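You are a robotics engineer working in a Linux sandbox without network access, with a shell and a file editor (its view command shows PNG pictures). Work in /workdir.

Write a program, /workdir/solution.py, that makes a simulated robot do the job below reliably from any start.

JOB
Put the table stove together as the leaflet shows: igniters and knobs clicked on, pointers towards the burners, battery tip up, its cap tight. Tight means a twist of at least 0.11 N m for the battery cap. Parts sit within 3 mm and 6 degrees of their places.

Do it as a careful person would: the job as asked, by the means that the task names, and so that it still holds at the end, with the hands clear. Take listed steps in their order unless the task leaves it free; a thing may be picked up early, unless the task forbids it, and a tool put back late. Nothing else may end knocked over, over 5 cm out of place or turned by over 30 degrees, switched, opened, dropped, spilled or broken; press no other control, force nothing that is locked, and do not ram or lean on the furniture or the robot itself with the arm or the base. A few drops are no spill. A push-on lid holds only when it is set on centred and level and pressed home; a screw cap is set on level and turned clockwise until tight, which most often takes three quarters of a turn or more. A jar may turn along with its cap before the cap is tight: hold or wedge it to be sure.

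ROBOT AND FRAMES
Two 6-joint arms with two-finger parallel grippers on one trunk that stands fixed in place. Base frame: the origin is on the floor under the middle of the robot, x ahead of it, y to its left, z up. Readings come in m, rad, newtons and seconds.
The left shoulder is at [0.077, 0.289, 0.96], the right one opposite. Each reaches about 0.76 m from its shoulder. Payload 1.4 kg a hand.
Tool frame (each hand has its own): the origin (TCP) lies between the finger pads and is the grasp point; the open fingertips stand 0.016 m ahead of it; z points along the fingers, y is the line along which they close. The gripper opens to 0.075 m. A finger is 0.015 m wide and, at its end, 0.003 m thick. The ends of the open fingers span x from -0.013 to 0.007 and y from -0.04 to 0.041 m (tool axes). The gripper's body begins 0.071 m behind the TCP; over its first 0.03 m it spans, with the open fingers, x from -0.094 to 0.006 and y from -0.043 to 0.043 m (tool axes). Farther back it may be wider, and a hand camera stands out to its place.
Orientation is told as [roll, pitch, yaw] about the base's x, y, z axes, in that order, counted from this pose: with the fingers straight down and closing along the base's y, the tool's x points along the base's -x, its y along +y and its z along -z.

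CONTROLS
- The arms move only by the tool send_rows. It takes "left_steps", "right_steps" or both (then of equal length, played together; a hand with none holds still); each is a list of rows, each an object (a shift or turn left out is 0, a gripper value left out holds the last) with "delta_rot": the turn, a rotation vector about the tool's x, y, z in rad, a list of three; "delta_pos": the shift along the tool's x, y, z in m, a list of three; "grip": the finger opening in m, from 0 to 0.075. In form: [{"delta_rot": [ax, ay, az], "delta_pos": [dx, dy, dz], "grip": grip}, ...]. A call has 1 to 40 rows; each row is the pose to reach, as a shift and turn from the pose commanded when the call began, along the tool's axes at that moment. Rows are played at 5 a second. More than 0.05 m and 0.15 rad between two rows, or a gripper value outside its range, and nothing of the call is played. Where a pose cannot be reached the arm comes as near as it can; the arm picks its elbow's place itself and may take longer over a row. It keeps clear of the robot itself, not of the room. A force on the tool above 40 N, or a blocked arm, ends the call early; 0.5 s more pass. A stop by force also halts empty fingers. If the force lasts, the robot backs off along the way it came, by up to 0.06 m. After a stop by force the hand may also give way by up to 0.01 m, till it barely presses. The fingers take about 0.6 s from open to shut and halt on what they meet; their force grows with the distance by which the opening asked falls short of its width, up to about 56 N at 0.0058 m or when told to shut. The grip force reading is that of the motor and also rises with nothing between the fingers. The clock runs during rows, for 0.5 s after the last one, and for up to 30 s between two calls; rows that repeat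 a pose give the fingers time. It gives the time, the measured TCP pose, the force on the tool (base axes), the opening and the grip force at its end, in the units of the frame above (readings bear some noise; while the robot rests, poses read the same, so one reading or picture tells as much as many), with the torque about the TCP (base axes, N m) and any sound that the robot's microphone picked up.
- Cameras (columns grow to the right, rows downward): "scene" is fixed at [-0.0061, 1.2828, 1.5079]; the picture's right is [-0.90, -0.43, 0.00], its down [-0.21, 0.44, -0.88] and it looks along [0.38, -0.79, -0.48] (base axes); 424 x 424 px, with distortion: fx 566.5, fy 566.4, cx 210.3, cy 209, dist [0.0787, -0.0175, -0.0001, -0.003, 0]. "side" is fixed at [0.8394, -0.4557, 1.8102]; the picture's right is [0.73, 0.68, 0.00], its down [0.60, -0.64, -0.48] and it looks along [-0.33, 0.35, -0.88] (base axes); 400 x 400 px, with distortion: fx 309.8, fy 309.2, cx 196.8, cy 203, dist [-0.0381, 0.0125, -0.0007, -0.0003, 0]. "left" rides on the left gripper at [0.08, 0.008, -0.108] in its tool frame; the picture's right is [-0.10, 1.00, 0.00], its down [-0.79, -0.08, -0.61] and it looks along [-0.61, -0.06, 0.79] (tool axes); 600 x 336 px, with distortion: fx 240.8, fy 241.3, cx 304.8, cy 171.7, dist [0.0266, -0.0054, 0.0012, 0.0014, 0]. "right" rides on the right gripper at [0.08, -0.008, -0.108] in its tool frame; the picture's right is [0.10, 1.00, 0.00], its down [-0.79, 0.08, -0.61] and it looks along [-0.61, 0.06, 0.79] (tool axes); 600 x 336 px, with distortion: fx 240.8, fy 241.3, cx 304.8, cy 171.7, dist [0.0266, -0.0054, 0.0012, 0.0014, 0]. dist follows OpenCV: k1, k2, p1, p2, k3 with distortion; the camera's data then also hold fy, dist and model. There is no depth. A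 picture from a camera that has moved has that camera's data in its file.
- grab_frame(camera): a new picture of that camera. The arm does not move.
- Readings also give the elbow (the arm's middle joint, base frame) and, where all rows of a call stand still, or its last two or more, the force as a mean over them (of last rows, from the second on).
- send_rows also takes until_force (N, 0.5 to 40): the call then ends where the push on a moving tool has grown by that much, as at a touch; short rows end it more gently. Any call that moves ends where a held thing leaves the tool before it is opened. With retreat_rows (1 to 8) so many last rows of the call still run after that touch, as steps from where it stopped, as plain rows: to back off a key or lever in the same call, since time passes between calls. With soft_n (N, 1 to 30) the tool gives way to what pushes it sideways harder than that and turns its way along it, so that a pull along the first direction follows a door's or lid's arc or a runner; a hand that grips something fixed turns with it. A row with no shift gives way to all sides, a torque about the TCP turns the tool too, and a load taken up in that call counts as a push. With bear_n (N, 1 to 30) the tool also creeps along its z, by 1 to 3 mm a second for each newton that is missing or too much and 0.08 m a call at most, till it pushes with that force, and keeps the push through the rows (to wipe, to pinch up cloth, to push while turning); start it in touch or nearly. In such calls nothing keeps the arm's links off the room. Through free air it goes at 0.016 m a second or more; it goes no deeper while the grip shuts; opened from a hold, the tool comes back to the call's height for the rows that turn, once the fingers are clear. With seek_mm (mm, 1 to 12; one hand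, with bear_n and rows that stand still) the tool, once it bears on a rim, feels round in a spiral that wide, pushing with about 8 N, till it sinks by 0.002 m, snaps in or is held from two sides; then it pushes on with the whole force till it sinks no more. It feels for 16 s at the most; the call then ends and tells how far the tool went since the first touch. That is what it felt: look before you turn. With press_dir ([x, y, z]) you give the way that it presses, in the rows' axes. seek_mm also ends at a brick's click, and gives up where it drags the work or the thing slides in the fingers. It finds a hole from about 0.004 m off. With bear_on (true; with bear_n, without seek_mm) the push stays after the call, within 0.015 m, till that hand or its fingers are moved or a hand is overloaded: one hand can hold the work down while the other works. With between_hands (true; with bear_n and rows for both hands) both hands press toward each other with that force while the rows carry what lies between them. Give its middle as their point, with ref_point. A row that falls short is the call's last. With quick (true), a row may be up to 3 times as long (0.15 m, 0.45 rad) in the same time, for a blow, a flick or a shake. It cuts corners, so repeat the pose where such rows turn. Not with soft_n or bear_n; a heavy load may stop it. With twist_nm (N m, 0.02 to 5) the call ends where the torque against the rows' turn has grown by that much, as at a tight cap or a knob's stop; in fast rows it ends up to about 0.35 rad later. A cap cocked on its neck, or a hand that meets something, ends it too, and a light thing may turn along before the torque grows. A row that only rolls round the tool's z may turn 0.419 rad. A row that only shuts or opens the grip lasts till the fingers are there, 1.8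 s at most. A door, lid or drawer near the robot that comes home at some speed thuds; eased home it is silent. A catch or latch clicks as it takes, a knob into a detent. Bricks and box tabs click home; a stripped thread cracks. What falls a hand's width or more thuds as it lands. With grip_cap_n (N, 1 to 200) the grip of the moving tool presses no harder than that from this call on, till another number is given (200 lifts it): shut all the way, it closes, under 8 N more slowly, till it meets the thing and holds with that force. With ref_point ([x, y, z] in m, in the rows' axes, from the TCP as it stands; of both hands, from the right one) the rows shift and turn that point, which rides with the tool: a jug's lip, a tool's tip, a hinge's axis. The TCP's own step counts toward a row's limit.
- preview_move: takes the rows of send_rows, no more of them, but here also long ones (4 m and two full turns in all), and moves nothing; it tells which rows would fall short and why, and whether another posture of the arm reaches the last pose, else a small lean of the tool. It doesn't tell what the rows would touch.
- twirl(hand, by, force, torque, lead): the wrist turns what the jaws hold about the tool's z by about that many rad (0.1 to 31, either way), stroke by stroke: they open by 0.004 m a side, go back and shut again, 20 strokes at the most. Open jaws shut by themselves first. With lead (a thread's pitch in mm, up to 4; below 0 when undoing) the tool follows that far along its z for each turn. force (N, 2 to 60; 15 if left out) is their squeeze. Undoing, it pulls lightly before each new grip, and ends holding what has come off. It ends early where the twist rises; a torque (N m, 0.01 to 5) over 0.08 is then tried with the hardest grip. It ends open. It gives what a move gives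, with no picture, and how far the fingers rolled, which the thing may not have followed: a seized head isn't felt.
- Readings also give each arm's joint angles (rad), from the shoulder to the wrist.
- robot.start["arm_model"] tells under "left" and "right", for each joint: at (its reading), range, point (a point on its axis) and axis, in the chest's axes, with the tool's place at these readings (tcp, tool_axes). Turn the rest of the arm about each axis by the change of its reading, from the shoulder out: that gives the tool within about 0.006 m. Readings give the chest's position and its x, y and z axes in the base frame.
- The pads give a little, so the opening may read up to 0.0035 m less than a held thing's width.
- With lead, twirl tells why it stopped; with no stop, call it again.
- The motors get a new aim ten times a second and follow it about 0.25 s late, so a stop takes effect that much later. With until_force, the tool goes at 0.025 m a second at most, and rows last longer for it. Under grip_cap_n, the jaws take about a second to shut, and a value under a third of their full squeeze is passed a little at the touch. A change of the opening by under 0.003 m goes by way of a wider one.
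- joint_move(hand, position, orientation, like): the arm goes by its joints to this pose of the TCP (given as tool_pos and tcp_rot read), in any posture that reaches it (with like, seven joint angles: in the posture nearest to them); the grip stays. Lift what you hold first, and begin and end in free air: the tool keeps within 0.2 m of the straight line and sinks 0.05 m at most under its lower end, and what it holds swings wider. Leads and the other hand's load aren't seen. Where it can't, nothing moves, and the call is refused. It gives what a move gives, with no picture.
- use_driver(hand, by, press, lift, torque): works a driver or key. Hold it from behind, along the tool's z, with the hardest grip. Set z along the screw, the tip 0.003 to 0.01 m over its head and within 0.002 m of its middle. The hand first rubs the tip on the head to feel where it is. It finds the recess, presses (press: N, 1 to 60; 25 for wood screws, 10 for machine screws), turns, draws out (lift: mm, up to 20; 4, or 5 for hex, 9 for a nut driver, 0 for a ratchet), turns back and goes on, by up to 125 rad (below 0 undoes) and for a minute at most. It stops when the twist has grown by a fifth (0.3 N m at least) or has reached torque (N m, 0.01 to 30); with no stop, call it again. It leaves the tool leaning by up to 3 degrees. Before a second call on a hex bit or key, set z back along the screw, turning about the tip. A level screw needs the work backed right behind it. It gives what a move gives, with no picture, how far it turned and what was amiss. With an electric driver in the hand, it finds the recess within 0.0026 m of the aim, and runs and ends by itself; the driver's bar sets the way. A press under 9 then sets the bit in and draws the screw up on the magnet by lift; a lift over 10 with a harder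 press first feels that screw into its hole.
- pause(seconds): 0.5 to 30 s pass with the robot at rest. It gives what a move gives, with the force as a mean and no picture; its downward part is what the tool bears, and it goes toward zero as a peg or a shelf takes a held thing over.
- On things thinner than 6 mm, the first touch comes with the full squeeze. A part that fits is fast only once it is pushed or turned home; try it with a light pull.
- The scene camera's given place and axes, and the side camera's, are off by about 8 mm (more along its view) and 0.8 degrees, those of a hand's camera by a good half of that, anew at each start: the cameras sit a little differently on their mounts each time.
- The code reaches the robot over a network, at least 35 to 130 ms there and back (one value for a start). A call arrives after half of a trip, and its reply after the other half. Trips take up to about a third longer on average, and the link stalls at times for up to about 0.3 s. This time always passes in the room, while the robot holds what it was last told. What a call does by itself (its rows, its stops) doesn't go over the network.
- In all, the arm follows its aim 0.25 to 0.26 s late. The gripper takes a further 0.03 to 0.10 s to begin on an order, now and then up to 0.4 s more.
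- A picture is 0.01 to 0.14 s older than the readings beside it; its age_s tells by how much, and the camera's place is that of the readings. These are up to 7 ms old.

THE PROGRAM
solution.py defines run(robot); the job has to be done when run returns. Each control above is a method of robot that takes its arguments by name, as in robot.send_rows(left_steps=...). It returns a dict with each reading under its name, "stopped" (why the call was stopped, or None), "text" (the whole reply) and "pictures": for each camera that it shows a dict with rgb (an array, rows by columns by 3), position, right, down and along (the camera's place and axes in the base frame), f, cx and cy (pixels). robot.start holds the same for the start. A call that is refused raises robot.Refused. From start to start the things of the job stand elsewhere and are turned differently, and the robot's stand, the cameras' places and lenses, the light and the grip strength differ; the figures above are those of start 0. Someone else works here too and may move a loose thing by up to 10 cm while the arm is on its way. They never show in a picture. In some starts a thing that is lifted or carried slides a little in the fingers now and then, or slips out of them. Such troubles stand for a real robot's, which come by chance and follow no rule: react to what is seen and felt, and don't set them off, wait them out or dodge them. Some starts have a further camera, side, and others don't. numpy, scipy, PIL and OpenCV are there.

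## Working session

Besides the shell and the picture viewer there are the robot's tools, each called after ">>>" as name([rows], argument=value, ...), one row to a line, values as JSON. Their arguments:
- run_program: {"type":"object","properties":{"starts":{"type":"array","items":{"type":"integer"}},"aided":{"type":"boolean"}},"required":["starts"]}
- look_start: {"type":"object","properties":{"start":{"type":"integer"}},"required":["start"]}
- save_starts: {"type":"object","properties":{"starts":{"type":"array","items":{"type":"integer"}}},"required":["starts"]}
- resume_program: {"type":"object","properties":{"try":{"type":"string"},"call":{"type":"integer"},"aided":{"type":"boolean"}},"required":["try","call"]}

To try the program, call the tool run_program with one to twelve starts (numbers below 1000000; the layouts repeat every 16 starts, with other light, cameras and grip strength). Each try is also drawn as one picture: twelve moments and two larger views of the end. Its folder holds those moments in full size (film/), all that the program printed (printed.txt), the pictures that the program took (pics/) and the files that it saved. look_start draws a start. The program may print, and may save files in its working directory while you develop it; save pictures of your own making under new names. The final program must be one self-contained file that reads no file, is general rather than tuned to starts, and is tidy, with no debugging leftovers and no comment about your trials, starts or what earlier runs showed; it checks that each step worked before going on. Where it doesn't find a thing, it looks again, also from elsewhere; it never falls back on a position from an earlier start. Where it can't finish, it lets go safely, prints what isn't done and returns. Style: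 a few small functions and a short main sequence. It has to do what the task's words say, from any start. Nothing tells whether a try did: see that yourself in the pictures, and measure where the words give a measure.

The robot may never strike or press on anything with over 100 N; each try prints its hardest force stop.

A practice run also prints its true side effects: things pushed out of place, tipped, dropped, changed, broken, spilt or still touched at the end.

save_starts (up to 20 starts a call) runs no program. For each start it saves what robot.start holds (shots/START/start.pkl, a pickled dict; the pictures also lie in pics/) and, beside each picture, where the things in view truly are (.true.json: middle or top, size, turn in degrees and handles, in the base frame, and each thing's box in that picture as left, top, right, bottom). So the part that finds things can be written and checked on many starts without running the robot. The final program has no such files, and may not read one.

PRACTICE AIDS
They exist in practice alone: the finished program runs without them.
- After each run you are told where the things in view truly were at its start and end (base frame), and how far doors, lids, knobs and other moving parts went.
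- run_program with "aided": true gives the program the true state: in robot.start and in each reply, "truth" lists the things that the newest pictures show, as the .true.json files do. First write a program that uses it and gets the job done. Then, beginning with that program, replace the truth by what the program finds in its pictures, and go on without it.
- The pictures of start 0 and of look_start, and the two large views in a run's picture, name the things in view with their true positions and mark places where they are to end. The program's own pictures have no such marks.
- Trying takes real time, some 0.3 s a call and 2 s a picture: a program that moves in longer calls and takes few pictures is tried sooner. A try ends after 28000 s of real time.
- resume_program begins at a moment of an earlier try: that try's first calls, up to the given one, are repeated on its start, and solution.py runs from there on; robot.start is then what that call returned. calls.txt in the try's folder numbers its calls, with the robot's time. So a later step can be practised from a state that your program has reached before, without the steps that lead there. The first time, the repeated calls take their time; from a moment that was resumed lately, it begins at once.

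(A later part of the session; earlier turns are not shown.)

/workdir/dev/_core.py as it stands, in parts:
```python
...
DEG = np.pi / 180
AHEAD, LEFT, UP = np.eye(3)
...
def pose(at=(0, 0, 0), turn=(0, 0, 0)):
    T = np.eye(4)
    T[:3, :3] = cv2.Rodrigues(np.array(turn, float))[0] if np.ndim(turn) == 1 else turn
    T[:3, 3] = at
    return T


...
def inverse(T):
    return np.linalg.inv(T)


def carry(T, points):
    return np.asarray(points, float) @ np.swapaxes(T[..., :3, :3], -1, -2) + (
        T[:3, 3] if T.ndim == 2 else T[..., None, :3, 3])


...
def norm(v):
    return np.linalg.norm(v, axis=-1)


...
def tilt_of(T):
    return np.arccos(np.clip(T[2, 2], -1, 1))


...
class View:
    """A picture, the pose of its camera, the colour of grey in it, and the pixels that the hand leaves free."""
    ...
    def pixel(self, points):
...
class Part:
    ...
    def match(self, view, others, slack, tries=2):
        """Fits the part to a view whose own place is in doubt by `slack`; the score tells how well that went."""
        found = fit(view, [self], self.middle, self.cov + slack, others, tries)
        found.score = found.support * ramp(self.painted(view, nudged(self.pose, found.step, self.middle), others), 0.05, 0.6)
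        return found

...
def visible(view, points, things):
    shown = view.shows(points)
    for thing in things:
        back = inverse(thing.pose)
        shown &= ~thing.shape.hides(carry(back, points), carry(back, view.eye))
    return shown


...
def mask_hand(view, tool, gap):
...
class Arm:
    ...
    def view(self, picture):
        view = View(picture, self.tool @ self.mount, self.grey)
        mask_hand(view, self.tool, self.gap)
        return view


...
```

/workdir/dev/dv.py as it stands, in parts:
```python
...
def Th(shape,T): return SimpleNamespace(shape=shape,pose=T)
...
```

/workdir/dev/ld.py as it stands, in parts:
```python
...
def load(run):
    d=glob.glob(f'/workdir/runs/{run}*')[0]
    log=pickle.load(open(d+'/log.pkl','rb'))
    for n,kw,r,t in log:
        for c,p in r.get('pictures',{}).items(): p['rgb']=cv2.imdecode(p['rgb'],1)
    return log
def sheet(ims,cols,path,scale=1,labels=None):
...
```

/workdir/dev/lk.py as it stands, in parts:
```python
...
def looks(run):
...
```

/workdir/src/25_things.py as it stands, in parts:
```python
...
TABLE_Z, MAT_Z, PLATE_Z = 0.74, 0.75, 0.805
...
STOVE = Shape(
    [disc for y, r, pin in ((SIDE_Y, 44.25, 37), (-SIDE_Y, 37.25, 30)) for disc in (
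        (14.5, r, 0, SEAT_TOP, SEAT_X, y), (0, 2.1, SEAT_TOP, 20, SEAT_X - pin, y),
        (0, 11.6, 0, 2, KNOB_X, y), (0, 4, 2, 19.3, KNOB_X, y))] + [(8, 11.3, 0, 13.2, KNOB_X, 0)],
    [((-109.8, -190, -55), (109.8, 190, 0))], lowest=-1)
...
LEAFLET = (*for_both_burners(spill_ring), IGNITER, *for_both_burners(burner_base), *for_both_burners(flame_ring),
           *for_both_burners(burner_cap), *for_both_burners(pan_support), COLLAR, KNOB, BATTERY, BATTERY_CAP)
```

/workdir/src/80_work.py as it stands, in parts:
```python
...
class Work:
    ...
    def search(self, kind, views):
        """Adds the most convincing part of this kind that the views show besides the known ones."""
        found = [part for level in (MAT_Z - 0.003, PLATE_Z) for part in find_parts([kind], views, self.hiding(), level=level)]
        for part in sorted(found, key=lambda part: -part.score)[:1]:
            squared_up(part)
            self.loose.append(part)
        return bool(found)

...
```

>>> run_program(starts=[1008,1009,1010,1011,1012,1013,1014,1015,1016,1018,1020,1021])

```text
start 1008: the program ran to its end; ended at 2771 s after 1194 calls; force stops 0; side effects: none; picture: runs/014_start1008/film.png
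truly, at the start (base frame, m): table stove body middle [0.574, 0.03, 0.788], turned -90.0 degrees; large spill ring middle [0.699, 0.329, 0.756], turned -10.0 degrees; large burner base middle [0.528, 0.28, 0.761], turned -90.0 degrees; large flame ring middle [0.479, 0.417, 0.756], turned 6.0 degrees; large burner cap middle [0.443, 0.56, 0.754], turned -104.0 degrees; large pan support middle [0.619, 0.548, 0.778], turned -85.0 degrees; knob collar middle [0.402, 0.45, 0.754], turned 43.0 degrees; small spill ring middle [0.653, -0.26, 0.756], turned -90.0 degrees; small burner base middle [0.382, -0.301, 0.761], turned 6.0 degrees; small flame ring middle [0.355, -0.173, 0.751], turned -103.0 degrees; small burner cap middle [0.387, -0.394, 0.757], turned 25.0 degrees; small pan support middle [0.629, -0.445, 0.778], turned 81.0 degrees; knob collar middle [0.492, -0.448, 0.754], turned 52.0 degrees; battery middle [0.341, 0.007, 0.747], turned -91.0 degrees; igniter middle [0.415, -0.136, 0.762], turned -139.0 degrees; control knob middle [0.36, 0.31, 0.757], turned 80.0 degrees
truly, at the end (base frame, m): table stove body middle [0.575, 0.03, 0.788], turned -90.0 degrees; large spill ring middle [0.597, 0.124, 0.811], turned -25.0 degrees; large burner base middle [0.596, 0.125, 0.819], turned -74.0 degrees; large flame ring middle [0.597, 0.125, 0.832], turned -53.0 degrees; large burner cap middle [0.597, 0.124, 0.839], turned 170.0 degrees; large pan support middle [0.597, 0.124, 0.833], turned 180.0 degrees; knob collar middle [0.488, 0.125, 0.809], turned -2.0 degrees; small spill ring middle [0.653, -0.26, 0.756], turned -90.0 degrees; small burner base middle [0.595, -0.065, 0.819], turned 93.0 degrees; small flame ring middle [0.595, -0.064, 0.832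], turned -29.0 degrees; small burner cap middle [0.595, -0.063, 0.839], turned 8.0 degrees; small pan support middle [0.597, -0.065, 0.833], turned 179.0 degrees; knob collar middle [0.488, -0.065, 0.809], turned 97.0 degrees; battery middle [0.341, 0.007, 0.747], turned -91.0 degrees; control knob middle [0.488, 0.125, 0.825], turned -90.0 degrees; igniter middle [0.515, -0.229, 0.762], turned 127.0 degrees

start 1009: the program ran to its end; ended at 2422 s after 1094 calls; force stops 0; side effects: none; picture: runs/014_start1009/film.png
truly, at the start (base frame, m): table stove body middle [0.624, 0.08, 0.788], turned -90.0 degrees; large spill ring middle [0.703, 0.37, 0.756], turned -90.0 degrees; large burner base middle [0.409, 0.322, 0.755], turned -50.0 degrees; large flame ring middle [0.573, 0.425, 0.756], turned -90.0 degrees; large burner cap middle [0.494, 0.532, 0.757], turned 35.0 degrees; large pan support middle [0.671, 0.586, 0.778], turned 11.0 degrees; knob collar middle [0.508, 0.415, 0.754], turned -94.0 degrees; small spill ring middle [0.753, -0.241, 0.756], turned 148.0 degrees; small burner base middle [0.542, -0.356, 0.761], turned -150.0 degrees; small flame ring middle [0.413, -0.096, 0.753], turned -119.0 degrees; small burner cap middle [0.461, -0.407, 0.757], turned -101.0 degrees; small pan support middle [0.694, -0.43, 0.778], turned -35.0 degrees; knob collar middle [0.581, -0.276, 0.754], turned 170.0 degrees; battery middle [0.399, 0.142, 0.765], turned 28.0 degrees; igniter middle [0.409, 0.012, 0.752], turned 147.0 degrees; control knob middle [0.444, 0.131, 0.761], turned 33.0 degrees
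truly, at the end (base frame, m): table stove body middle [0.625, 0.081, 0.788], turned -90.0 degrees; large spill ring middle [0.647, 0.175, 0.811], turned -90.0 degrees; large burner base middle [0.647, 0.176, 0.819], turned 14.0 degrees; large flame ring middle [0.646, 0.176, 0.832], turned -160.0 degrees; large burner cap middle [0.645, 0.176, 0.839], turned -2.0 degrees; large pan support middle [0.648, 0.175, 0.833], turned -90.0 degrees; knob collar middle [0.538, 0.176, 0.809], turned 159.0 degrees; small spill ring middle [0.753, -0.241, 0.756], turned 148.0 degrees; small burner base middle [0.646, -0.014, 0.819], turned -89.0 degrees; small flame ring middle [0.646, -0.013, 0.832], turned -160.0 degrees; small burner cap middle [0.645, -0.013, 0.839], turned 37.0 degrees; small pan support middle [0.654, -0.019, 0.833], turned 0.0 degrees; knob collar middle [0.539, -0.014, 0.809], turned -161.0 degrees; battery middle [0.539, 0.081, 0.797], turned -18.0 degrees; igniter middle [0.409, 0.012, 0.752], turned 147.0 degrees; control knob middle [0.538, 0.176, 0.825], turned -91.0 degrees

start 1010: the program ran to its end; ended at 1316 s after 631 calls; force stops 0; side effects: none; picture: runs/014_start1010/film.png
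truly, at the start (base frame, m): table stove body middle [0.474, -0.02, 0.788], turned -90.0 degrees; large spill ring middle [0.553, 0.27, 0.756], turned -90.0 degrees; large burner base middle [0.428, 0.23, 0.761], turned -90.0 degrees; large flame ring middle [0.402, 0.329, 0.756], turned -177.0 degrees; large burner cap middle [0.406, 0.435, 0.757], turned -5.0 degrees; large pan support middle [0.538, 0.425, 0.778], turned -90.0 degrees; knob collar middle [0.288, 0.326, 0.754], turned 33.0 degrees; small spill ring middle [0.537, -0.314, 0.756], turned 167.0 degrees; small burner base middle [0.259, -0.23, 0.751], turned 159.0 degrees; small flame ring middle [0.318, -0.441, 0.756], turned -79.0 degrees; small burner cap middle [0.388, -0.534, 0.757], turned 63.0 degrees; small pan support middle [0.538, -0.465, 0.778], turned -90.0 degrees; knob collar middle [0.342, -0.308, 0.754], turned 65.0 degrees; battery middle [0.306, 0.019, 0.775], turned -151.0 degrees; igniter middle [0.246, 0.056, 0.746], turned 90.0 degrees; control knob middle [0.29, 0.456, 0.761], turned 63.0 degrees
truly, at the end (base frame, m): table stove body middle [0.474, -0.02, 0.788], turned -90.0 degrees; large spill ring middle [0.495, 0.075, 0.811], turned -122.0 degrees; large burner base middle [0.496, 0.075, 0.819], turned -45.0 degrees; large flame ring middle [0.497, 0.075, 0.832], turned 94.0 degrees; large burner cap middle [0.497, 0.075, 0.839], turned -21.0 degrees; large pan support middle [0.496, 0.075, 0.833], turned -90.0 degrees; knob collar middle [0.388, 0.075, 0.809], turned -44.0 degrees; small spill ring middle [0.496, -0.115, 0.811], turned -164.0 degrees; small burner base middle [0.495, -0.115, 0.819], turned 112.0 degrees; small flame ring middle [0.494, -0.115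, 0.832], turned 40.0 degrees; small burner cap middle [0.494, -0.115, 0.839], turned 122.0 degrees; small pan support middle [0.496, -0.114, 0.833], turned 0.0 degrees; knob collar middle [0.388, -0.115, 0.809], turned 109.0 degrees; battery middle [0.387, -0.02, 0.797], turned 180.0 degrees; igniter middle [0.246, 0.056, 0.746], turned 90.0 degrees; control knob middle [0.387, 0.075, 0.825], turned -89.0 degrees

start 1011: the program ran to its end; ended at 1313 s after 680 calls; force stops 0; side effects: none; picture: runs/014_start1011/film.png
truly, at the start (base frame, m): table stove body middle [0.472, 0.023, 0.788], turned -90.0 degrees; large spill ring middle [0.55, 0.313, 0.756], turned -90.0 degrees; large burner base middle [0.257, 0.195, 0.755], turned -155.0 degrees; large flame ring middle [0.419, 0.367, 0.756], turned -90.0 degrees; large burner cap middle [0.348, 0.534, 0.757], turned 49.0 degrees; large pan support middle [0.534, 0.468, 0.778], turned -90.0 degrees; knob collar middle [0.413, 0.261, 0.754], turned 158.0 degrees; small spill ring middle [0.553, -0.267, 0.756], turned -90.0 degrees; small burner base middle [0.4, -0.236, 0.761], turned 107.0 degrees; small flame ring middle [0.357, -0.34, 0.756], turned -93.0 degrees; small burner cap middle [0.397, -0.453, 0.757], turned 32.0 degrees; small pan support middle [0.557, -0.421, 0.778], turned -6.0 degrees; knob collar middle [0.32, -0.457, 0.754], turned -29.0 degrees; battery middle [0.295, -0.368, 0.775], turned 39.0 degrees; igniter middle [0.327, -0.156, 0.762], turned -172.0 degrees; control knob middle [0.315, 0.458, 0.761], turned 167.0 degrees
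truly, at the end (base frame, m): table stove body middle [0.472, 0.023, 0.788], turned -90.0 degrees; large spill ring middle [0.493, 0.118, 0.811], turned -105.0 degrees; large burner base middle [0.257, 0.195, 0.755], turned -155.0 degrees; large flame ring middle [0.492, 0.119, 0.823], turned -164.0 degrees; large burner cap middle [0.493, 0.118, 0.83], turned -10.0 degrees; large pan support middle [0.493, 0.118, 0.833], turned -180.0 degrees; knob collar middle [0.385, 0.118, 0.809], turned 70.0 degrees; small spill ring middle [0.495, -0.072, 0.811], turned -59.0 degrees; small burner base middle [0.494, -0.073, 0.819], turned -177.0 degrees; small flame ring middle [0.495, -0.073, 0.832], turned 13.0 degrees; small burner cap middle [0.495, -0.073, 0.839], turned 62.0 degrees; small pan support middle [0.494, -0.073, 0.833], turned 90.0 degrees; knob collar middle [0.386, -0.073, 0.809], turned 47.0 degrees; battery middle [0.385, 0.022, 0.797], turned 145.0 degrees; igniter middle [0.327, -0.156, 0.762], turned -172.0 degrees; control knob middle [0.385, 0.117, 0.825], turned -88.0 degrees

start 1012: the program ran to its end; ended at 3047 s after 1323 calls; force stops 0; side effects: none; picture: runs/014_start1012/film.png
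truly, at the start (base frame, m): table stove body middle [0.524, -0.07, 0.788], turned -90.0 degrees; large spill ring middle [0.603, 0.22, 0.756], turned -90.0 degrees; large burner base middle [0.466, 0.384, 0.761], turned 95.0 degrees; large flame ring middle [0.473, 0.275, 0.756], turned -90.0 degrees; large burner cap middle [0.351, 0.364, 0.757], turned 59.0 degrees; large pan support middle [0.588, 0.375, 0.778], turned -90.0 degrees; knob collar middle [0.315, 0.114, 0.752], turned -79.0 degrees; small spill ring middle [0.701, -0.382, 0.754], turned -86.0 degrees; small burner base middle [0.368, -0.239, 0.761], turned 8.0 degrees; small flame ring middle [0.357, -0.156, 0.756], turned 125.0 degrees; small burner cap middle [0.436, -0.563, 0.757], turned -143.0 degrees; small pan support middle [0.564, -0.579, 0.778], turned 78.0 degrees; knob collar middle [0.408, -0.363, 0.754], turned 20.0 degrees; battery middle [0.703, -0.244, 0.765], turned 34.0 degrees; igniter middle [0.406, 0.178, 0.762], turned 162.0 degrees; control knob middle [0.328, 0.177, 0.761], turned 120.0 degrees
truly, at the end (base frame, m): table stove body middle [0.524, -0.069, 0.788], turned -90.0 degrees; large spill ring middle [0.546, 0.025, 0.811], turned -106.0 degrees; large burner base middle [0.545, 0.025, 0.819], turned 93.0 degrees; large flame ring middle [0.545, 0.025, 0.832], turned -167.0 degrees; large burner cap middle [0.545, 0.025, 0.839], turned 88.0 degrees; large pan support middle [0.547, 0.025, 0.833], turned -180.0 degrees; knob collar middle [0.438, 0.026, 0.809], turned 177.0 degrees; small spill ring middle [0.546, -0.165, 0.811], turned 159.0 degrees; small burner base middle [0.545, -0.164, 0.819], turned 28.0 degrees; small flame ring middle [0.546,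 -0.164, 0.832], turned 96.0 degrees; small burner cap middle [0.546, -0.164, 0.839], turned -99.0 degrees; small pan support middle [0.547, -0.165, 0.833], turned 180.0 degrees; knob collar middle [0.437, -0.164, 0.809], turned 64.0 degrees; battery middle [0.704, -0.244, 0.765], turned 35.0 degrees; igniter middle [0.406, 0.178, 0.762], turned 162.0 degrees; control knob middle [0.437, 0.026, 0.825], turned -91.0 degrees

start 1013: the program ran to its end; ended at 1487 s after 693 calls; force stops 0; side effects: none; picture: runs/014_start1013/film.png
truly, at the start (base frame, m): table stove body middle [0.574, -0.02, 0.788], turned -90.0 degrees; large spill ring middle [0.645, 0.3, 0.756], turned 94.0 degrees; large burner base middle [0.358, 0.105, 0.755], turned -54.0 degrees; large flame ring middle [0.511, 0.293, 0.756], turned -23.0 degrees; large burner cap middle [0.417, 0.444, 0.757], turned -110.0 degrees; large pan support middle [0.632, 0.491, 0.778], turned 48.0 degrees; knob collar middle [0.388, 0.355, 0.754], turned 146.0 degrees; small spill ring middle [0.653, -0.31, 0.756], turned -90.0 degrees; small burner base middle [0.512, -0.379, 0.761], turned 102.0 degrees; small flame ring middle [0.375, -0.373, 0.756], turned -110.0 degrees; small burner cap middle [0.445, -0.502, 0.757], turned 18.0 degrees; small pan support middle [0.638, -0.465, 0.778], turned -90.0 degrees; knob collar middle [0.366, -0.192, 0.752], turned -48.0 degrees; battery middle [0.365, -0.085, 0.765], turned -58.0 degrees; igniter middle [0.358, 0.294, 0.746], turned -89.0 degrees; control knob middle [0.476, 0.219, 0.761], turned -17.0 degrees
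truly, at the end (base frame, m): table stove body middle [0.575, -0.02, 0.788], turned -90.0 degrees; large spill ring middle [0.597, 0.075, 0.811], turned 64.0 degrees; large burner base middle [0.596, 0.075, 0.819], turned 50.0 degrees; large flame ring middle [0.596, 0.075, 0.832], turned -53.0 degrees; large burner cap middle [0.597, 0.075, 0.839], turned 143.0 degrees; large pan support middle [0.597, 0.074, 0.833], turned 0.0 degrees; knob collar middle [0.488, -0.115, 0.809], turned 26.0 degrees; small spill ring middle [0.596, -0.115, 0.811], turned -78.0 degrees; small burner base middle [0.596, -0.115, 0.819], turned 131.0 degrees; small flame ring middle [0.597, -0.115, 0.832], turned -97.0 degrees; small burner cap middle [0.597, -0.115, 0.839], turned 17.0 degrees; small pan support middle [0.597, -0.115, 0.833], turned 0.0 degrees; knob collar middle [0.488, 0.075, 0.809], turned -73.0 degrees; battery middle [0.488, -0.02, 0.797], turned -60.0 degrees; igniter middle [0.358, 0.294, 0.746], turned -89.0 degrees; control knob middle [0.488, 0.075, 0.825], turned -88.0 degrees

start 1014: the program ran to its end; ended at 2552 s after 1187 calls; force stops 3, the hardest at 40 N; side effects: stove mixer0 on the floor; picture: runs/014_start1014/film.png
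truly, at the start (base frame, m): table stove body middle [0.474, 0.03, 0.788], turned -90.0 degrees; large spill ring middle [0.553, 0.32, 0.756], turned -90.0 degrees; large burner base middle [0.278, 0.2, 0.761], turned 100.0 degrees; large flame ring middle [0.279, 0.48, 0.756], turned -155.0 degrees; large burner cap middle [0.309, 0.305, 0.757], turned 96.0 degrees; large pan support middle [0.532, 0.507, 0.778], turned -62.0 degrees; knob collar middle [0.37, 0.554, 0.753], turned -25.0 degrees; small spill ring middle [0.608, -0.273, 0.756], turned 96.0 degrees; small burner base middle [0.297, -0.33, 0.761], turned -165.0 degrees; small flame ring middle [0.388, -0.361, 0.756], turned 121.0 degrees; small burner cap middle [0.315, -0.149, 0.757], turned 8.0 degrees; small pan support middle [0.515, -0.514, 0.775], turned -47.0 degrees; knob collar middle [0.262, -0.243, 0.751], turned -47.0 degrees; battery middle [0.256, -0.087, 0.765], turned -172.0 degrees; igniter middle [0.26, 0.093, 0.752], turned -62.0 degrees; control knob middle [0.354, 0.405, 0.761], turned 87.0 degrees
truly, at the end (base frame, m): table stove body middle [0.477, 0.029, 0.788], turned -89.0 degrees; large spill ring middle [0.497, 0.124, 0.811], turned -104.0 degrees; large burner base middle [0.089, 0.29, 0.011], turned 75.0 degrees; large flame ring middle [0.496, 0.127, 0.823], turned 158.0 degrees; large burner cap middle [0.495, 0.127, 0.83], turned 112.0 degrees; large pan support middle [0.498, 0.124, 0.833], turned -89.0 degrees; knob collar middle [0.392, -0.067, 0.809], turned -130.0 degrees; small spill ring middle [0.5, -0.065, 0.811], turned 95.0 degrees; small burner base middle [0.5, -0.066, 0.819], turned -45.0 degrees; small flame ring middle [0.5, -0.066, 0.832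], turned -62.0 degrees; small burner cap middle [0.501, -0.067, 0.839], turned 2.0 degrees; small pan support middle [0.501, -0.065, 0.833], turned 0.0 degrees; knob collar middle [0.39, 0.123, 0.809], turned -97.0 degrees; battery middle [0.256, -0.087, 0.765], turned -172.0 degrees; igniter middle [0.424, 0.165, 0.811], turned 2.0 degrees; control knob middle [0.389, 0.123, 0.825], turned -89.0 degrees

start 1015: the program ran to its end; ended at 2433 s after 1068 calls; force stops 0; side effects: none; picture: runs/014_start1015/film.png
truly, at the start (base frame, m): table stove body middle [0.524, -0.07, 0.788], turned -90.0 degrees; large spill ring middle [0.603, 0.22, 0.756], turned -90.0 degrees; large burner base middle [0.444, 0.273, 0.761], turned -108.0 degrees; large flame ring middle [0.353, 0.378, 0.756], turned 82.0 degrees; large burner cap middle [0.346, 0.289, 0.757], turned 42.0 degrees; large pan support middle [0.541, 0.477, 0.775], turned 2.0 degrees; knob collar middle [0.345, 0.116, 0.754], turned -172.0 degrees; small spill ring middle [0.631, -0.378, 0.756], turned -146.0 degrees; small burner base middle [0.33, -0.323, 0.761], turned 86.0 degrees; small flame ring middle [0.417, -0.492, 0.756], turned 26.0 degrees; small burner cap middle [0.428, -0.602, 0.752], turned 171.0 degrees; small pan support middle [0.554, -0.56, 0.778], turned -111.0 degrees; knob collar middle [0.401, -0.424, 0.754], turned 104.0 degrees; battery middle [0.353, -0.097, 0.775], turned 124.0 degrees; igniter middle [0.346, -0.056, 0.762], turned 81.0 degrees; control knob middle [0.404, 0.184, 0.761], turned -114.0 degrees
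truly, at the end (base frame, m): table stove body middle [0.524, -0.07, 0.788], turned -90.0 degrees; large spill ring middle [0.545, 0.025, 0.811], turned -106.0 degrees; large burner base middle [0.546, 0.025, 0.819], turned 179.0 degrees; large flame ring middle [0.546, 0.025, 0.832], turned 100.0 degrees; large burner cap middle [0.547, 0.024, 0.839], turned 89.0 degrees; large pan support middle [0.546, 0.025, 0.833], turned -90.0 degrees; knob collar middle [0.437, 0.024, 0.809], turned -124.0 degrees; small spill ring middle [0.546, -0.165, 0.811], turned -115.0 degrees; small burner base middle [0.545, -0.165, 0.819], turned 28.0 degrees; small flame ring middle [0.545, -0.165, 0.832], turned 74.0 degrees; small burner cap middle [0.428, -0.602, 0.752], turned 171.0 degrees; small pan support middle [0.546, -0.165, 0.833], turned 0.0 degrees; knob collar middle [0.437, -0.165, 0.809], turned 151.0 degrees; battery middle [0.363, -0.12, 0.757], turned -105.0 degrees; igniter middle [0.508, 0.025, 0.83], turned 98.0 degrees; control knob middle [0.437, 0.025, 0.825], turned -87.0 degrees

start 1016: the program ran to its end; ended at 2952 s after 1303 calls; force stops 0; side effects: none; picture: runs/014_start1016/film.png
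truly, at the start (base frame, m): table stove body middle [0.524, 0.03, 0.788], turned -90.0 degrees; large spill ring middle [0.68, 0.352, 0.756], turned -32.0 degrees; large burner base middle [0.441, 0.278, 0.761], turned -180.0 degrees; large flame ring middle [0.381, 0.431, 0.756], turned -6.0 degrees; large burner cap middle [0.371, 0.512, 0.757], turned 91.0 degrees; large pan support middle [0.561, 0.572, 0.776], turned 5.0 degrees; knob collar middle [0.305, 0.291, 0.75], turned 16.0 degrees; small spill ring middle [0.603, -0.26, 0.756], turned -90.0 degrees; small burner base middle [0.31, -0.295, 0.751], turned -80.0 degrees; small flame ring middle [0.313, -0.172, 0.753], turned 32.0 degrees; small burner cap middle [0.456, -0.459, 0.757], turned -91.0 degrees; small pan support middle [0.593, -0.517, 0.775], turned -16.0 degrees; knob collar middle [0.416, -0.313, 0.754], turned -109.0 degrees; battery middle [0.378, 0.037, 0.775], turned -20.0 degrees; igniter middle [0.304, -0.047, 0.752], turned -123.0 degrees; control knob middle [0.52, 0.438, 0.761], turned -111.0 degrees
truly, at the end (base frame, m): table stove body middle [0.524, 0.027, 0.788], turned -90.0 degrees; large spill ring middle [0.545, 0.122, 0.811], turned -78.0 degrees; large burner base middle [0.545, 0.122, 0.819], turned -134.0 degrees; large flame ring middle [0.544, 0.121, 0.832], turned -94.0 degrees; large burner cap middle [0.544, 0.12, 0.839], turned 95.0 degrees; large pan support middle [0.506, 0.266, 0.81], turned -57.0 degrees; knob collar middle [0.437, 0.122, 0.809], turned -133.0 degrees; small spill ring middle [0.546, -0.067, 0.811], turned -67.0 degrees; small burner base middle [0.545, -0.068, 0.819], turned 23.0 degrees; small flame ring middle [0.546, -0.068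, 0.832], turned 133.0 degrees; small burner cap middle [0.546, -0.067, 0.839], turned -121.0 degrees; small pan support middle [0.546, -0.067, 0.833], turned 90.0 degrees; knob collar middle [0.437, -0.068, 0.809], turned -80.0 degrees; battery middle [0.437, 0.028, 0.797], turned -52.0 degrees; igniter middle [0.515, -0.068, 0.83], turned 132.0 degrees; control knob middle [0.437, 0.122, 0.825], turned -91.0 degrees

start 1018: the program ran to its end; ended at 1259 s after 598 calls; force stops 0; side effects: none; picture: runs/014_start1018/film.png
truly, at the start (base frame, m): table stove body middle [0.424, -0.12, 0.788], turned -90.0 degrees; large spill ring middle [0.503, 0.17, 0.756], turned -90.0 degrees; large burner base middle [0.378, 0.13, 0.761], turned -90.0 degrees; large flame ring middle [0.373, 0.225, 0.756], turned -90.0 degrees; large burner cap middle [0.242, 0.344, 0.757], turned -132.0 degrees; large pan support middle [0.467, 0.394, 0.778], turned -78.0 degrees; knob collar middle [0.231, 0.256, 0.754], turned -50.0 degrees; small spill ring middle [0.503, -0.41, 0.756], turned -90.0 degrees; small burner base middle [0.309, -0.508, 0.761], turned -96.0 degrees; small flame ring middle [0.363, -0.361, 0.756], turned 91.0 degrees; small burner cap middle [0.33, -0.653, 0.752], turned -16.0 degrees; small pan support middle [0.491, -0.615, 0.778], turned 68.0 degrees; knob collar middle [0.234, -0.482, 0.754], turned 28.0 degrees; battery middle [0.193, -0.131, 0.765], turned -71.0 degrees; igniter middle [0.321, 0.124, 0.762], turned 175.0 degrees; control knob middle [0.209, 0.19, 0.756], turned 83.0 degrees
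truly, at the end (base frame, m): table stove body middle [0.425, -0.12, 0.788], turned -90.0 degrees; large spill ring middle [0.446, -0.024, 0.811], turned -115.0 degrees; large burner base middle [0.446, -0.024, 0.819], turned -72.0 degrees; large flame ring middle [0.447, -0.024, 0.832], turned -56.0 degrees; large burner cap middle [0.447, -0.024, 0.839], turned 68.0 degrees; large pan support middle [0.446, -0.022, 0.833], turned 177.0 degrees; knob collar middle [0.338, -0.025, 0.809], turned 162.0 degrees; small spill ring middle [0.445, -0.214, 0.811], turned -58.0 degrees; small burner base middle [0.446, -0.215, 0.819], turned -47.0 degrees; small flame ring middle [0.445, -0.215, 0.832], turned 155.0 degrees; small burner cap middle [0.446, -0.215, 0.839], turned 87.0 degrees; small pan support middle [0.445, -0.215, 0.833], turned 180.0 degrees; knob collar middle [0.337, -0.215, 0.809], turned 122.0 degrees; battery middle [0.193, -0.131, 0.765], turned -71.0 degrees; igniter middle [0.409, -0.025, 0.83], turned 180.0 degrees; control knob middle [0.209, 0.19, 0.756], turned 83.0 degrees

start 1020: the program crashed; ended at 18 s after 13 calls; force stops 0; side effects: none; picture: runs/014_start1020/film.png
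truly, at the start (base frame, m): table stove body middle [0.491, -0.115, 0.788], turned -98.0 degrees; large spill ring middle [0.646, 0.191, 0.755], turned -97.0 degrees; large burner base middle [0.289, 0.053, 0.761], turned 112.0 degrees; large flame ring middle [0.328, 0.289, 0.756], turned 76.0 degrees; large burner cap middle [0.398, 0.377, 0.757], turned -154.0 degrees; large pan support middle [0.532, 0.363, 0.778], turned 0.0 degrees; knob collar middle [0.317, 0.199, 0.754], turned -36.0 degrees; small spill ring middle [0.553, -0.41, 0.756], turned -90.0 degrees; small burner base middle [0.335, -0.62, 0.761], turned -86.0 degrees; small flame ring middle [0.408, -0.643, 0.755], turned 161.0 degrees; small burner cap middle [0.362, -0.539, 0.757], turned -107.0 degrees; small pan support middle [0.522, -0.583, 0.778], turned 1.0 degrees; knob collar middle [0.268, -0.515, 0.753], turned 108.0 degrees; battery middle [0.345, -0.373, 0.775], turned -11.0 degrees; igniter middle [0.495, 0.186, 0.762], turned 35.0 degrees; control knob middle [0.403, 0.303, 0.761], turned -21.0 degrees
truly, at the end (base frame, m): table stove body middle [0.491, -0.115, 0.788], turned -98.0 degrees; large spill ring middle [0.646, 0.191, 0.755], turned -97.0 degrees; large burner base middle [0.289, 0.053, 0.761], turned 112.0 degrees; large flame ring middle [0.328, 0.289, 0.756], turned 76.0 degrees; large burner cap middle [0.398, 0.377, 0.757], turned -154.0 degrees; large pan support middle [0.532, 0.363, 0.778], turned 0.0 degrees; knob collar middle [0.317, 0.199, 0.754], turned -36.0 degrees; small spill ring middle [0.553, -0.41, 0.756], turned -90.0 degrees; small burner base middle [0.335, -0.62, 0.761], turned -86.0 degrees; small flame ring middle [0.408, -0.643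, 0.755], turned 161.0 degrees; small burner cap middle [0.362, -0.539, 0.757], turned -107.0 degrees; small pan support middle [0.522, -0.583, 0.778], turned 1.0 degrees; knob collar middle [0.268, -0.515, 0.753], turned 108.0 degrees; battery middle [0.345, -0.373, 0.775], turned -11.0 degrees; igniter middle [0.495, 0.186, 0.762], turned 35.0 degrees; control knob middle [0.403, 0.303, 0.761], turned -21.0 degrees
Traceback (most recent call last):
  File "solution.py", line 1563, in run
    else: w=Work(robot); w.take_stock(); start=robot.start; first=0
                         ~~~~~~~~~~~~^^
  File "solution.py", line 1527, in h
    try: r=g(*a,**kw)
           ~^^^^^^^^^
  File "solution.py", line 1265, in take_stock
    self.find_stove(arm)
    ~~~~~~~~~~~~~~~^^^^^
  File "solution.py", line 1252, in find_stove
    raise Trouble("the stove was not found")
<run_path>.Trouble: the stove was not found

start 1021: the program ran to its end; ended at 1486 s after 686 calls; force stops 5, the hardest at 44 N; side effects: none; picture: runs/014_start1021/film.png
truly, at the start (base frame, m): table stove body middle [0.474, 0.08, 0.788], turned -90.0 degrees; large spill ring middle [0.553, 0.37, 0.756], turned -90.0 degrees; large burner base middle [0.438, 0.337, 0.761], turned -96.0 degrees; large flame ring middle [0.306, 0.312, 0.756], turned 83.0 degrees; large burner cap middle [0.367, 0.561, 0.757], turned 28.0 degrees; large pan support middle [0.538, 0.525, 0.778], turned -90.0 degrees; knob collar middle [0.315, 0.438, 0.754], turned 160.0 degrees; small spill ring middle [0.553, -0.21, 0.756], turned -90.0 degrees; small burner base middle [0.433, -0.194, 0.761], turned 96.0 degrees; small flame ring middle [0.309, -0.388, 0.756], turned 54.0 degrees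; small burner cap middle [0.346, -0.318, 0.757], turned -100.0 degrees; small pan support middle [0.515, -0.355, 0.778], turned -8.0 degrees; knob collar middle [0.344, -0.249, 0.754], turned -161.0 degrees; battery middle [0.326, 0.222, 0.775], turned 144.0 degrees; igniter middle [0.252, 0.359, 0.752], turned -139.0 degrees; control knob middle [0.259, 0.16, 0.756], turned -6.0 degrees
truly, at the end (base frame, m): table stove body middle [0.474, 0.08, 0.788], turned -90.0 degrees; large spill ring middle [0.497, 0.175, 0.811], turned -113.0 degrees; large burner base middle [0.495, 0.175, 0.819], turned -90.0 degrees; large flame ring middle [0.495, 0.175, 0.832], turned 124.0 degrees; large burner cap middle [0.495, 0.175, 0.839], turned -27.0 degrees; large pan support middle [0.497, 0.175, 0.833], turned -179.0 degrees; knob collar middle [0.388, 0.175, 0.809], turned 154.0 degrees; small spill ring middle [0.496, -0.016, 0.811], turned -52.0 degrees; small burner base middle [0.495, -0.016, 0.819], turned 115.0 degrees; small flame ring middle [0.495, -0.016, 0.832], turned 27.0 degrees; small burner cap middle [0.495, -0.015, 0.839], turned -141.0 degrees; small pan support middle [0.496, -0.016, 0.833], turned 2.0 degrees; knob collar middle [0.388, -0.015, 0.809], turned -127.0 degrees; battery middle [0.326, 0.222, 0.775], turned 144.0 degrees; igniter middle [0.253, 0.359, 0.752], turned -151.0 degrees; control knob middle [0.335, 0.121, 0.761], turned 1.0 degrees
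```

```bash
cd /workdir
cat > dev/sm.py <<'E'
import sys,glob,re,collections
for d in sorted(glob.glob('/workdir/runs/%s*/trace.txt'%sys.argv[1])):
    s=int(d.split('start')[1].split('/')[0]); L=open(d).read().split('\n'); parts=collections.OrderedDict(); k=None; stock=''
    for l in L:
        m=re.match(r'(\d+) == (\d+)',l)
        if m: k=int(m[2]); parts[k]=[l]
        elif k is not None: parts[k].append(l)
        elif ' stock ' in l: stock=l.split()[2]
    print('##',s,'L%d'%(s%16),'stock',stock,[l for l in L if 'END' in l])
    for k,ls in parts.items():
        tr=[re.sub(r'^\d+ TROUBLE \w+ (the |it )?','',l)[:int(sys.argv[2]) if len(sys.argv)>2 else 32] for l in ls if 'TROUBLE' in l and ' fit_part' not in l and ' go ' not in l or 'TROUBLE go' in l]
        tr+=['sitsF' for l in ls if 'sits False' in l]+['EXC '+l[-80:] for l in ls if 'Error' in l]+['insF' for l in ls if 'inspect False' in l]+['leg' for l in ls if re.search('plan .* False',l)][:1]
        if tr: print('  ',k,'FAIL' if any('FAILED' in l for l in ls) else 'ok',', '.join('%s x%d'%x if x[1]>1 else x[0] for x in collections.Counter(tr).items()))
E
cat > dev/tr.sh <<'E'
#!/bin/bash
# RUN K [exclude pattern] [max lines]
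sed -n "/== $2 /,/== $(($2+1)) /p" /workdir/runs/$1/trace.txt | grep -v "${3:-  stove\|  appr\|  recheck}" | sed 's/  */ /g' | cut -c1-130 | head -${4:-45}
E
chmod +x dev/tr.sh; python dev/sm.py 014
```

```text
## 1008 L0 stock 17 ['1194 END cpu 270']
   1 ok no grasp brings it to its place, EXC AttributeError: 'Part' object has no attribute 'score'. Did you mean: 'scores'?
   2 ok was not found, EXC AttributeError: 'Part' object has no attribute 'score'. Did you mean: 'scores'?, insF x9
   3 FAIL was not found x5, insF x34
   11 ok has been moved
   16 FAIL no grasp brings it to its place x10
## 1009 L1 stock 17 ['1094 END cpu 120']
   1 ok no grasp brings it to its place, EXC AttributeError: 'Part' object has no attribute 'score'. Did you mean: 'scores'?
   2 ok no grasp brings it to its place, EXC AttributeError: 'Part' object has no attribute 'score'. Did you mean: 'scores'?
   10 ok arm was stopped: stopped in row  x2, sitsF x2
   11 FAIL arm was stopped: stopped in row  x2, sitsF x4
## 1010 L2 stock 18 ['631 END cpu 94']
   3 ok no grasp brings it to its place x3, EXC AttributeError: 'Part' object has no attribute 'score'. Did you mean: 'scores'?
   10 ok has been moved
## 1011 L3 stock 18 ['680 END cpu 109']
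   2 ok no grasp brings it to its place, EXC AttributeError: 'Part' object has no attribute 'score'. Did you mean: 'scores'?
   3 ok no grasp brings it to its place, EXC AttributeError: 'Part' object has no attribute 'score'. Did you mean: 'scores'?
   4 ok no grasp brings it to its place, EXC AttributeError: 'Part' object has no attribute 'score'. Did you mean: 'scores'?
   6 FAIL sitsF x5
   8 FAIL sitsF x5
   17 FAIL no grasp brings it to its place x10
## 1012 L4 stock 18 ['1323 END cpu 240']
   1 ok insF
   3 FAIL was not found x5, insF x16
   7 ok has been moved x2, grasp missed it, sitsF, insF
   16 ok no grasp brings it to its place x3, was not found, EXC AttributeError: 'Part' object has no attribute 'score'. Did you mean: 'scores'?, insF x5, leg
## 1013 L5 stock 18 ['693 END cpu 96']
   2 ok no grasp brings it to its place, EXC AttributeError: 'Part' object has no attribute 'score'. Did you mean: 'scores'?, insF x3
   3 ok no grasp brings it to its place, EXC AttributeError: 'Part' object has no attribute 'score'. Did you mean: 'scores'?
## 1014 L6 stock 18 ['1187 END cpu 154']
   2 ok grasp missed it, EXC AttributeError: 'Part' object has no attribute 'score'. Did you mean: 'scores'?, leg
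   3 ok no grasp brings it to its place, EXC AttributeError: 'Part' object has no attribute 'score'. Did you mean: 'scores'?
   4 ok grasp missed it, no grasp brings it to its place, EXC AttributeError: 'Part' object has no attribute 'score'. Did you mean: 'scores'?, insF
   6 FAIL grasp missed it, sitsF x4
   7 ok sitsF
   8 ok sitsF x4
   12 ok no grasp brings it to its place
   15 ok has been moved, arm was stopped: stopped in row  x3, insF x3
   16 ok EXC AttributeError: 'Part' object has no attribute 'score'. Did you mean: 'scores'?, insF
## 1015 L7 stock 17 ['1068 END cpu 214']
   3 FAIL was not found x5, insF x16
   8 ok arm was stopped: stopped in row  x2
   9 ok no grasp brings it to its place, EXC AttributeError: 'Part' object has no attribute 'score'. Did you mean: 'scores'?
   16 FAIL no grasp brings it to its place x9
## 1016 L8 stock 18 ['1303 END cpu 165']
   9 ok has been moved
   10 FAIL arm was stopped: stopped in row  x2, slipped out of the fingers x2, was not found x4, insF x2
## 1018 L10 stock 18 ['598 END cpu 93']
   3 ok no grasp brings it to its place, EXC AttributeError: 'Part' object has no attribute 'score'. Did you mean: 'scores'?
   15 ok no grasp brings it to its place, EXC AttributeError: 'Part' object has no attribute 'score'. Did you mean: 'scores'?
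   16 ok has been moved, EXC AttributeError: 'Part' object has no attribute 'score'. Did you mean: 'scores'?, insF
   17 FAIL no grasp brings it to its place x6, arm was stopped: row 1 (row 1: t x6, arm was stopped: row 2 (row 2: t x6
## 1020 L12 stock  []
## 1021 L13 stock 18 ['686 END cpu 92']
   2 ok grasp missed it, arm was stopped: stopped in row  x2, EXC AttributeError: 'Part' object has no attribute 'score'. Did you mean: 'scores'?
   6 ok sitsF
   14 ok no grasp brings it to its place, arm was stopped: stopped in row  x2, arm was stopped: row 1 (row 1: j x2, EXC AttributeError: 'Part' object has no attribute 'score'. Did you mean: 'scores'?
   16 ok EXC AttributeError: 'Part' object has no attribute 'score'. Did you mean: 'scores'?
```

```bash
cd /workdir; dev/tr.sh 014_start1013 2 | head -30; dev/tr.sh 014_start1008 1;  dev/tr.sh 014_start1021 16; grep -h stock runs/014*/trace.txt | cut -c1-400 | sed 's/.*mat/mat/'
```

```text
117 == 2 igniter cpu 27
117 plan left 9.0 True
122 inspect False 0.36 moved 0.0 0.0 0.0 at 382.8 284.1 747.0 tilt 92
128 search 3 True 0.37 366.4 283.6 750.3
128 plan left 2.0 True
132 inspect False 0.37 moved 0.0 0.0 0.0 at 366.4 283.6 739.1 tilt 0
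138 search 3 True 0.35 366.2 283.5 750.6
138 plan left 1.8 True
142 inspect False 0.35 moved 0.0 0.0 0.0 at 366.2 283.5 739.4 tilt 0
142 TROUBLE plan no grasp brings it to its place
142 "solution.py", line 1527, in h
 try: r=g(*a,**kw)
 ~^^^^^^^^^
 File "solution.py", line 1314, in find
 if self.inspect(arm, part):
 ~~~~~~~~~~~~^^^^^^^^^^^
 File "solution.py", line 1527, in h
 try: r=g(*a,**kw)
 ~^^^^^^^^^
 File "solution.py", line 1287, in inspect
 best = max([known, *fresh], key=lambda found: found.score - 0.3 * norm(found.middle - part.middle))
 File "solution.py", line 1287, in <lambda>
 best = max([known, *fresh], key=lambda found: found.score - 0.3 * norm(found.middle - part.middle))
 ^^^^^^^^^^^
AttributeError: 'Part' object has no attribute 'score'. Did you mean: 'scores'?

142 == 3 igniter cpu 39
84 == 1 small spill ring cpu 26
117 search 16 True 0.29 851.1 -130.0 813.3
117 TROUBLE plan no grasp brings it to its place
117 "solution.py", line 1527, in h
 try: r=g(*a,**kw)
 ~^^^^^^^^^
 File "solution.py", line 1314, in find
 if self.inspect(arm, part):
 ~~~~~~~~~~~~^^^^^^^^^^^
 File "solution.py", line 1527, in h
 try: r=g(*a,**kw)
 ~^^^^^^^^^
 File "solution.py", line 1287, in inspect
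 best = max([known, *fresh], key=lambda found: found.score - 0.3 * norm(found.middle - part.middle))
 File "solution.py", line 1287, in <lambda>
 best = max([known, *fresh], key=lambda found: found.score - 0.3 * norm(found.middle - part.middle))
 ^^^^^^^^^^^
AttributeError: 'Part' object has no attribute 'score'. Did you mean: 'scores'?

117 == 2 igniter cpu 31
581 == 16 battery cpu 83
581 plan left 1.1 True
581 "solution.py", line 1527, in h
 try: r=g(*a,**kw)
 ~^^^^^^^^^
 File "solution.py", line 1314, in find
 if self.inspect(arm, part):
 ~~~~~~~~~~~~^^^^^^^^^^^
 File "solution.py", line 1527, in h
 try: r=g(*a,**kw)
 ~^^^^^^^^^
 File "solution.py", line 1287, in inspect
 best = max([known, *fresh], key=lambda found: found.score - 0.3 * norm(found.middle - part.middle))
 File "solution.py", line 1287, in <lambda>
 best = max([known, *fresh], key=lambda found: found.score - 0.3 * norm(found.middle - part.middle))
 ^^^^^^^^^^^
AttributeError: 'Part' object has no attribute 'score'. Did you mean: 'scores'?

581 == 17 battery cap cpu 83
mat 360.0 -496.0 724.0 556.0
mat 426.0 -448.0 786.0 402.0
mat 270.0 -552.0 630.0 494.0
mat 262.0 -486.0 622.0 560.0
mat 324.0 -602.0 682.0 442.0
mat 378.0 -560.0 730.0 486.0
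mat 272.0 -502.0 634.0 542.0
mat 320.0 -582.0 674.0 464.0
mat 320.0 -500.0 676.0 548.0
mat 226.0 -648.0 584.0 402.0
13 TROUBLE take_stock the stove was not found
mat 278.0 -446.0 620.0 596.0
```

```bash
cd /workdir; cat dev/det.py dev/ld.py; python - <<'E'
import json,glob
f=sorted(glob.glob('/workdir/shots/0/pics/*.true.json')); print(f); d=json.load(open(f[0])); print(str(d)[:700])
E
```

```text
from col import *
def names(n): return {'control knob':'knob'}.get(n,n)
def report(s,parts,st,V):
    tr=world_truth(s,st); out=[]
    for t in tr:
        if not any(norm(v.eye-t['p'])<0.5 and visible(v,t['p'][None],[Th(STOVE,st)])[0] for v in V): continue
        c=[p for p in parts if p.kind.name==names(t['name'])]
        if not c: out.append('MISS '+t['name']); continue
        p=min(c,key=lambda p:norm(p.middle-t['p'])); d=norm(p.middle-t['p'])*1e3; dt=tilt_of(p.pose)/DEG-t['tilt']
        if d>11 or abs(dt)>12: out.append('BAD %s %.0fmm tilt %.0f/%.0f sc %.2f'%(t['name'],d,tilt_of(p.pose)/DEG,t['tilt'],p.score))
    w=sorted(parts,key=lambda p:p.score)[:3]
    print(s,len(parts),'; '.join(out),'| low:',[(p.kind.name,round(float(p.score),2)) for p in w])
def prepared(s):
    V,st=survey(f'006_start{s}'); stove=Th(STOVE,st)
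    for side in ('left','right'):
        W=[v for v in V if v.side==side]; g=mat_colour([v for v in W if v.tag=='cal'][0],stove)
        for v in W: v.grey=g
    return [v for v in V if v.tag!='find'],stove
def show(parts,V,stove,size=150):
    ims=[];lab=[]
    for p in parts:
        v=min(V,key=lambda v:norm(v.eye-p.middle)+(p.shown(v,[stove])<0.7)); ims.append(zoom(v,[p],size,margin=1.1)); lab.append('%.2f %d'%(p.score,len(p.scores)))
    return ims,lab
ALL=[k for k in LEAFLET for _ in k.seats]
if __name__=='__main__':
  for s in map(int,sys.argv[1:]):
    t0=time.time(); V,stove=prepared(s); parts=find_parts(ALL,V,[stove]); print(round(time.time()-t0),'s',end=' '); report(s,parts,stove.pose,V)
    pickle.dump([(p.kind.name,p.pose,p.cov,p.score) for p in parts],open(f'dev/det{s}.pkl','wb'))
import pickle,cv2,glob,numpy as np
def load(run):
    d=glob.glob(f'/workdir/runs/{run}*')[0]
    log=pickle.load(open(d+'/log.pkl','rb'))
    for n,kw,r,t in log:
        for c,p in r.get('pictures',{}).items(): p['rgb']=cv2.imdecode(p['rgb'],1)
    return log
def sheet(ims,cols,path,scale=1,labels=None):
    ims=[cv2.resize(np.ascontiguousarray(i[...,::-1]),None,fx=scale,fy=scale,interpolation=cv2.INTER_CUBIC) for i in ims]
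    h=max(i.shape[0] for i in ims); w=max(i.shape[1] for i in ims)
    S=np.zeros((h*((len(ims)+cols-1)//cols),w*cols,3),np.uint8)
    for k,i in enumerate(ims):
        cv2.putText(i,str(labels[k] if labels else k),(4,16),0,0.55,(0,255,255),1)
        S[k//cols*h:k//cols*h+i.shape[0],k%cols*w:k%cols*w+i.shape[1]]=i
    cv2.imwrite(path,S)
['/workdir/shots/0/pics/000_left.true.json', '/workdir/shots/0/pics/000_right.true.json', '/workdir/shots/0/pics/000_scene.true.json', '/workdir/shots/0/pics/000_side.true.json']
{'time_s': 0.0, 'things': [{'name': 'table stove body', 'centre': [0.574, 0.03, 0.788], 'size': [0.38, 0.238, 0.076], 'yaw': -90.0, 'tilt': 0, 'foot_top_z': [0.75, 0.826], 'box': [143, 132, 387, 246]}, {'name': 'large spill ring', 'centre': [0.699, 0.329, 0.756], 'size': [0.132, 0.132, 0.013], 'yaw': -10.0, 'tilt': 0, 'foot_top_z': [0.75, 0.763]}, {'name': 'large burner base', 'centre': [0.528, 0.28, 0.761], 'size': [0.058, 0.058, 0.022], 'yaw': -90.0, 'tilt': 0, 'foot_top_z': [0.75, 0.772], 'box': [395, 150, 429, 176]}, {'name': 'large flame ring', 'centre': [0.479, 0.417, 0.756], 'size': [0.058, 0.058, 0.012], 'yaw': 6.0, 'tilt': 0, 'foot_top_z': [0.75, 0.762], 'box': [479, 110, 525, 145]}
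```

```bash
cd /workdir; cat > dev/sv2.py <<'E'
"""survey views of a full run, with truth"""
from lk import *
KK={k.name:k for k in LEAFLET}
def truth(n):
    T={}
    for f in sorted(glob.glob(f'/workdir/shots/{n%16}/pics/*.true.json')):
        for t in json.load(open(f))['things']: T[(t['name'],*np.round(t['centre'],3))]=t
    return list(T.values())
def surveyed(run):
    f=f'/workdir/dev/cache/{run}.pkl'
    if not os.path.exists(f):
        os.makedirs('/workdir/dev/cache',exist_ok=True)
        A=looks(run); cp=pickle.load(open(sorted(glob.glob(f'/workdir/runs/{run}/cp*.pkl'))[0],'rb'))
        pickle.dump(([(k,L.view.lens,L.view.camera,L.view.grey,L.view.tool,L.view.gap,L.view.side) for k,L in A.items() if k<=cp['calls'] and hasattr(L.view,'side')],cp['stove'],cp['mat'],cp['loose']),open(f,'wb'))
    R,S,mat,loose=pickle.load(open(f,'rb')); V=[]
    for k,pic,cam,grey,tool,gap,side in R:
        v=View(pic,cam,grey); mask_hand(v,tool,gap); v.side,v.k=side,k; V.append(v)
    n=int(run.split('start')[1]); tr=truth(n); b=[t for t in tr if t['name']=='table stove body'][0]
    true=pose([*b['centre'][:2],PLATE_Z],UP*(b['yaw']+90)*DEG)@pose([-0.009,0,0]); M=S@inverse(true)
    for t in tr: t['p']=carry(M,t['centre']); t['name']={'control knob':'knob'}.get(t['name'],t['name'])
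    return SimpleNamespace(views=V,stove=Th(STOVE,S),mat=mat,truth=[t for t in tr if t is not b],loose=loose,M=M)
def patch(v,p,half=0.03,size=130):
    c=v.pixel(p); h=half*v.lens['f']/((p-v.eye)@v.camera[:3,2]); k=size/2/h
    return cv2.warpAffine(v.rgb,np.array([[-k,0,size/2+k*c[0]],[0,-k,size/2+k*c[1]]]),(size,size),flags=cv2.INTER_CUBIC)
def showing(D,p,n=4): return sorted([v for v in D.views if visible(v,p[None],[D.stove])[0]],key=lambda v:norm(v.eye-p))[:n]
RUNS=[os.path.basename(os.path.dirname(f)) for f in sorted(glob.glob('/workdir/runs/*/cp00.pkl')) if f.split('/')[-2]>='014']
E
cat > dev/t.py <<'E'
from sv2 import *
ims=[];lab=[]
for run in RUNS:
    D=surveyed(run); P=[t['p'] for t in D.truth if t['name']=='igniter']
    F=[(carry(d['pose'],UP*0.011),d['score'],tilt_of(d['pose'])/DEG) for d in D.loose if d['name']=='igniter']
    print(run[-4:],[(np.round(t['p'],3).tolist(),t['tilt']) for t in D.truth if t['name']=='igniter'],'found',[(np.round(p,3).tolist(),round(float(s),2),round(t)) for p,s,t in F])
    for p in (P+[p for p,_,_ in F if min(norm(p-q) for q in P)>0.012]+[None]*3)[:3]:
        W=showing(D,p) if p is not None else []
        for i in range(4): ims.append(patch(W[i],p) if i<len(W) else np.zeros((130,130,3),np.uint8)); lab.append('%s %d'%(run[-2:],norm(W[i].eye-p)*100) if i<len(W) else '')
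sheet(ims,12,'/workdir/v/a.png',1,lab)
E
cd dev; python t.py
```

```text
1008 [([0.402, -0.132, 0.762], 0)] found [([0.504, -0.227, 0.759], 0.57, 0), ([0.403, -0.134, 0.76], 0.51, 0)]
1009 [([0.411, 0.01, 0.752], 0)] found [([0.539, -0.17, 0.762], 0.44, 0), ([0.827, 0.28, 0.759], 0.27, 0)]
1010 [([0.245, 0.05, 0.746], 90)] found [([0.275, 0.176, 0.76], 0.45, 0), ([0.246, 0.051, 0.749], 0.39, 89)]
1011 [([0.322, -0.145, 0.762], 0)] found [([0.32, -0.144, 0.761], 0.53, 0), ([0.651, -0.093, 0.75], 0.31, 89)]
1012 [([0.413, 0.17, 0.762], 0)] found [([0.414, 0.171, 0.76], 0.52, 0), ([0.455, 0.162, 0.76], 0.45, 0)]
1013 [([0.37, 0.281, 0.746], 90)] found [([0.372, 0.284, 0.747], 0.36, 92), ([0.755, -0.205, 0.753], 0.3, 90)]
1014 [([0.262, 0.088, 0.752], 0)] found [([0.266, 0.061, 0.752], 0.53, 0), ([0.262, 0.088, 0.751], 0.52, 0)]
1015 [([0.34, -0.051, 0.762], 0)] found [([0.361, -0.262, 0.759], 0.6, 0), ([0.34, -0.051, 0.76], 0.57, 0)]
1016 [([0.298, -0.048, 0.752], 0)] found [([0.375, 0.34, 0.762], 0.56, 0), ([0.297, -0.049, 0.752], 0.56, 0)]
1018 [([0.308, 0.115, 0.762], 0)] found [([0.309, 0.117, 0.761], 0.55, 0), ([0.21, 0.284, 0.75], 0.34, 91)]
1021 [([0.229, 0.338, 0.752], 0)] found [([0.254, -0.164, 0.751], 0.51, 0), ([0.229, 0.34, 0.753], 0.5, 0)]
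```

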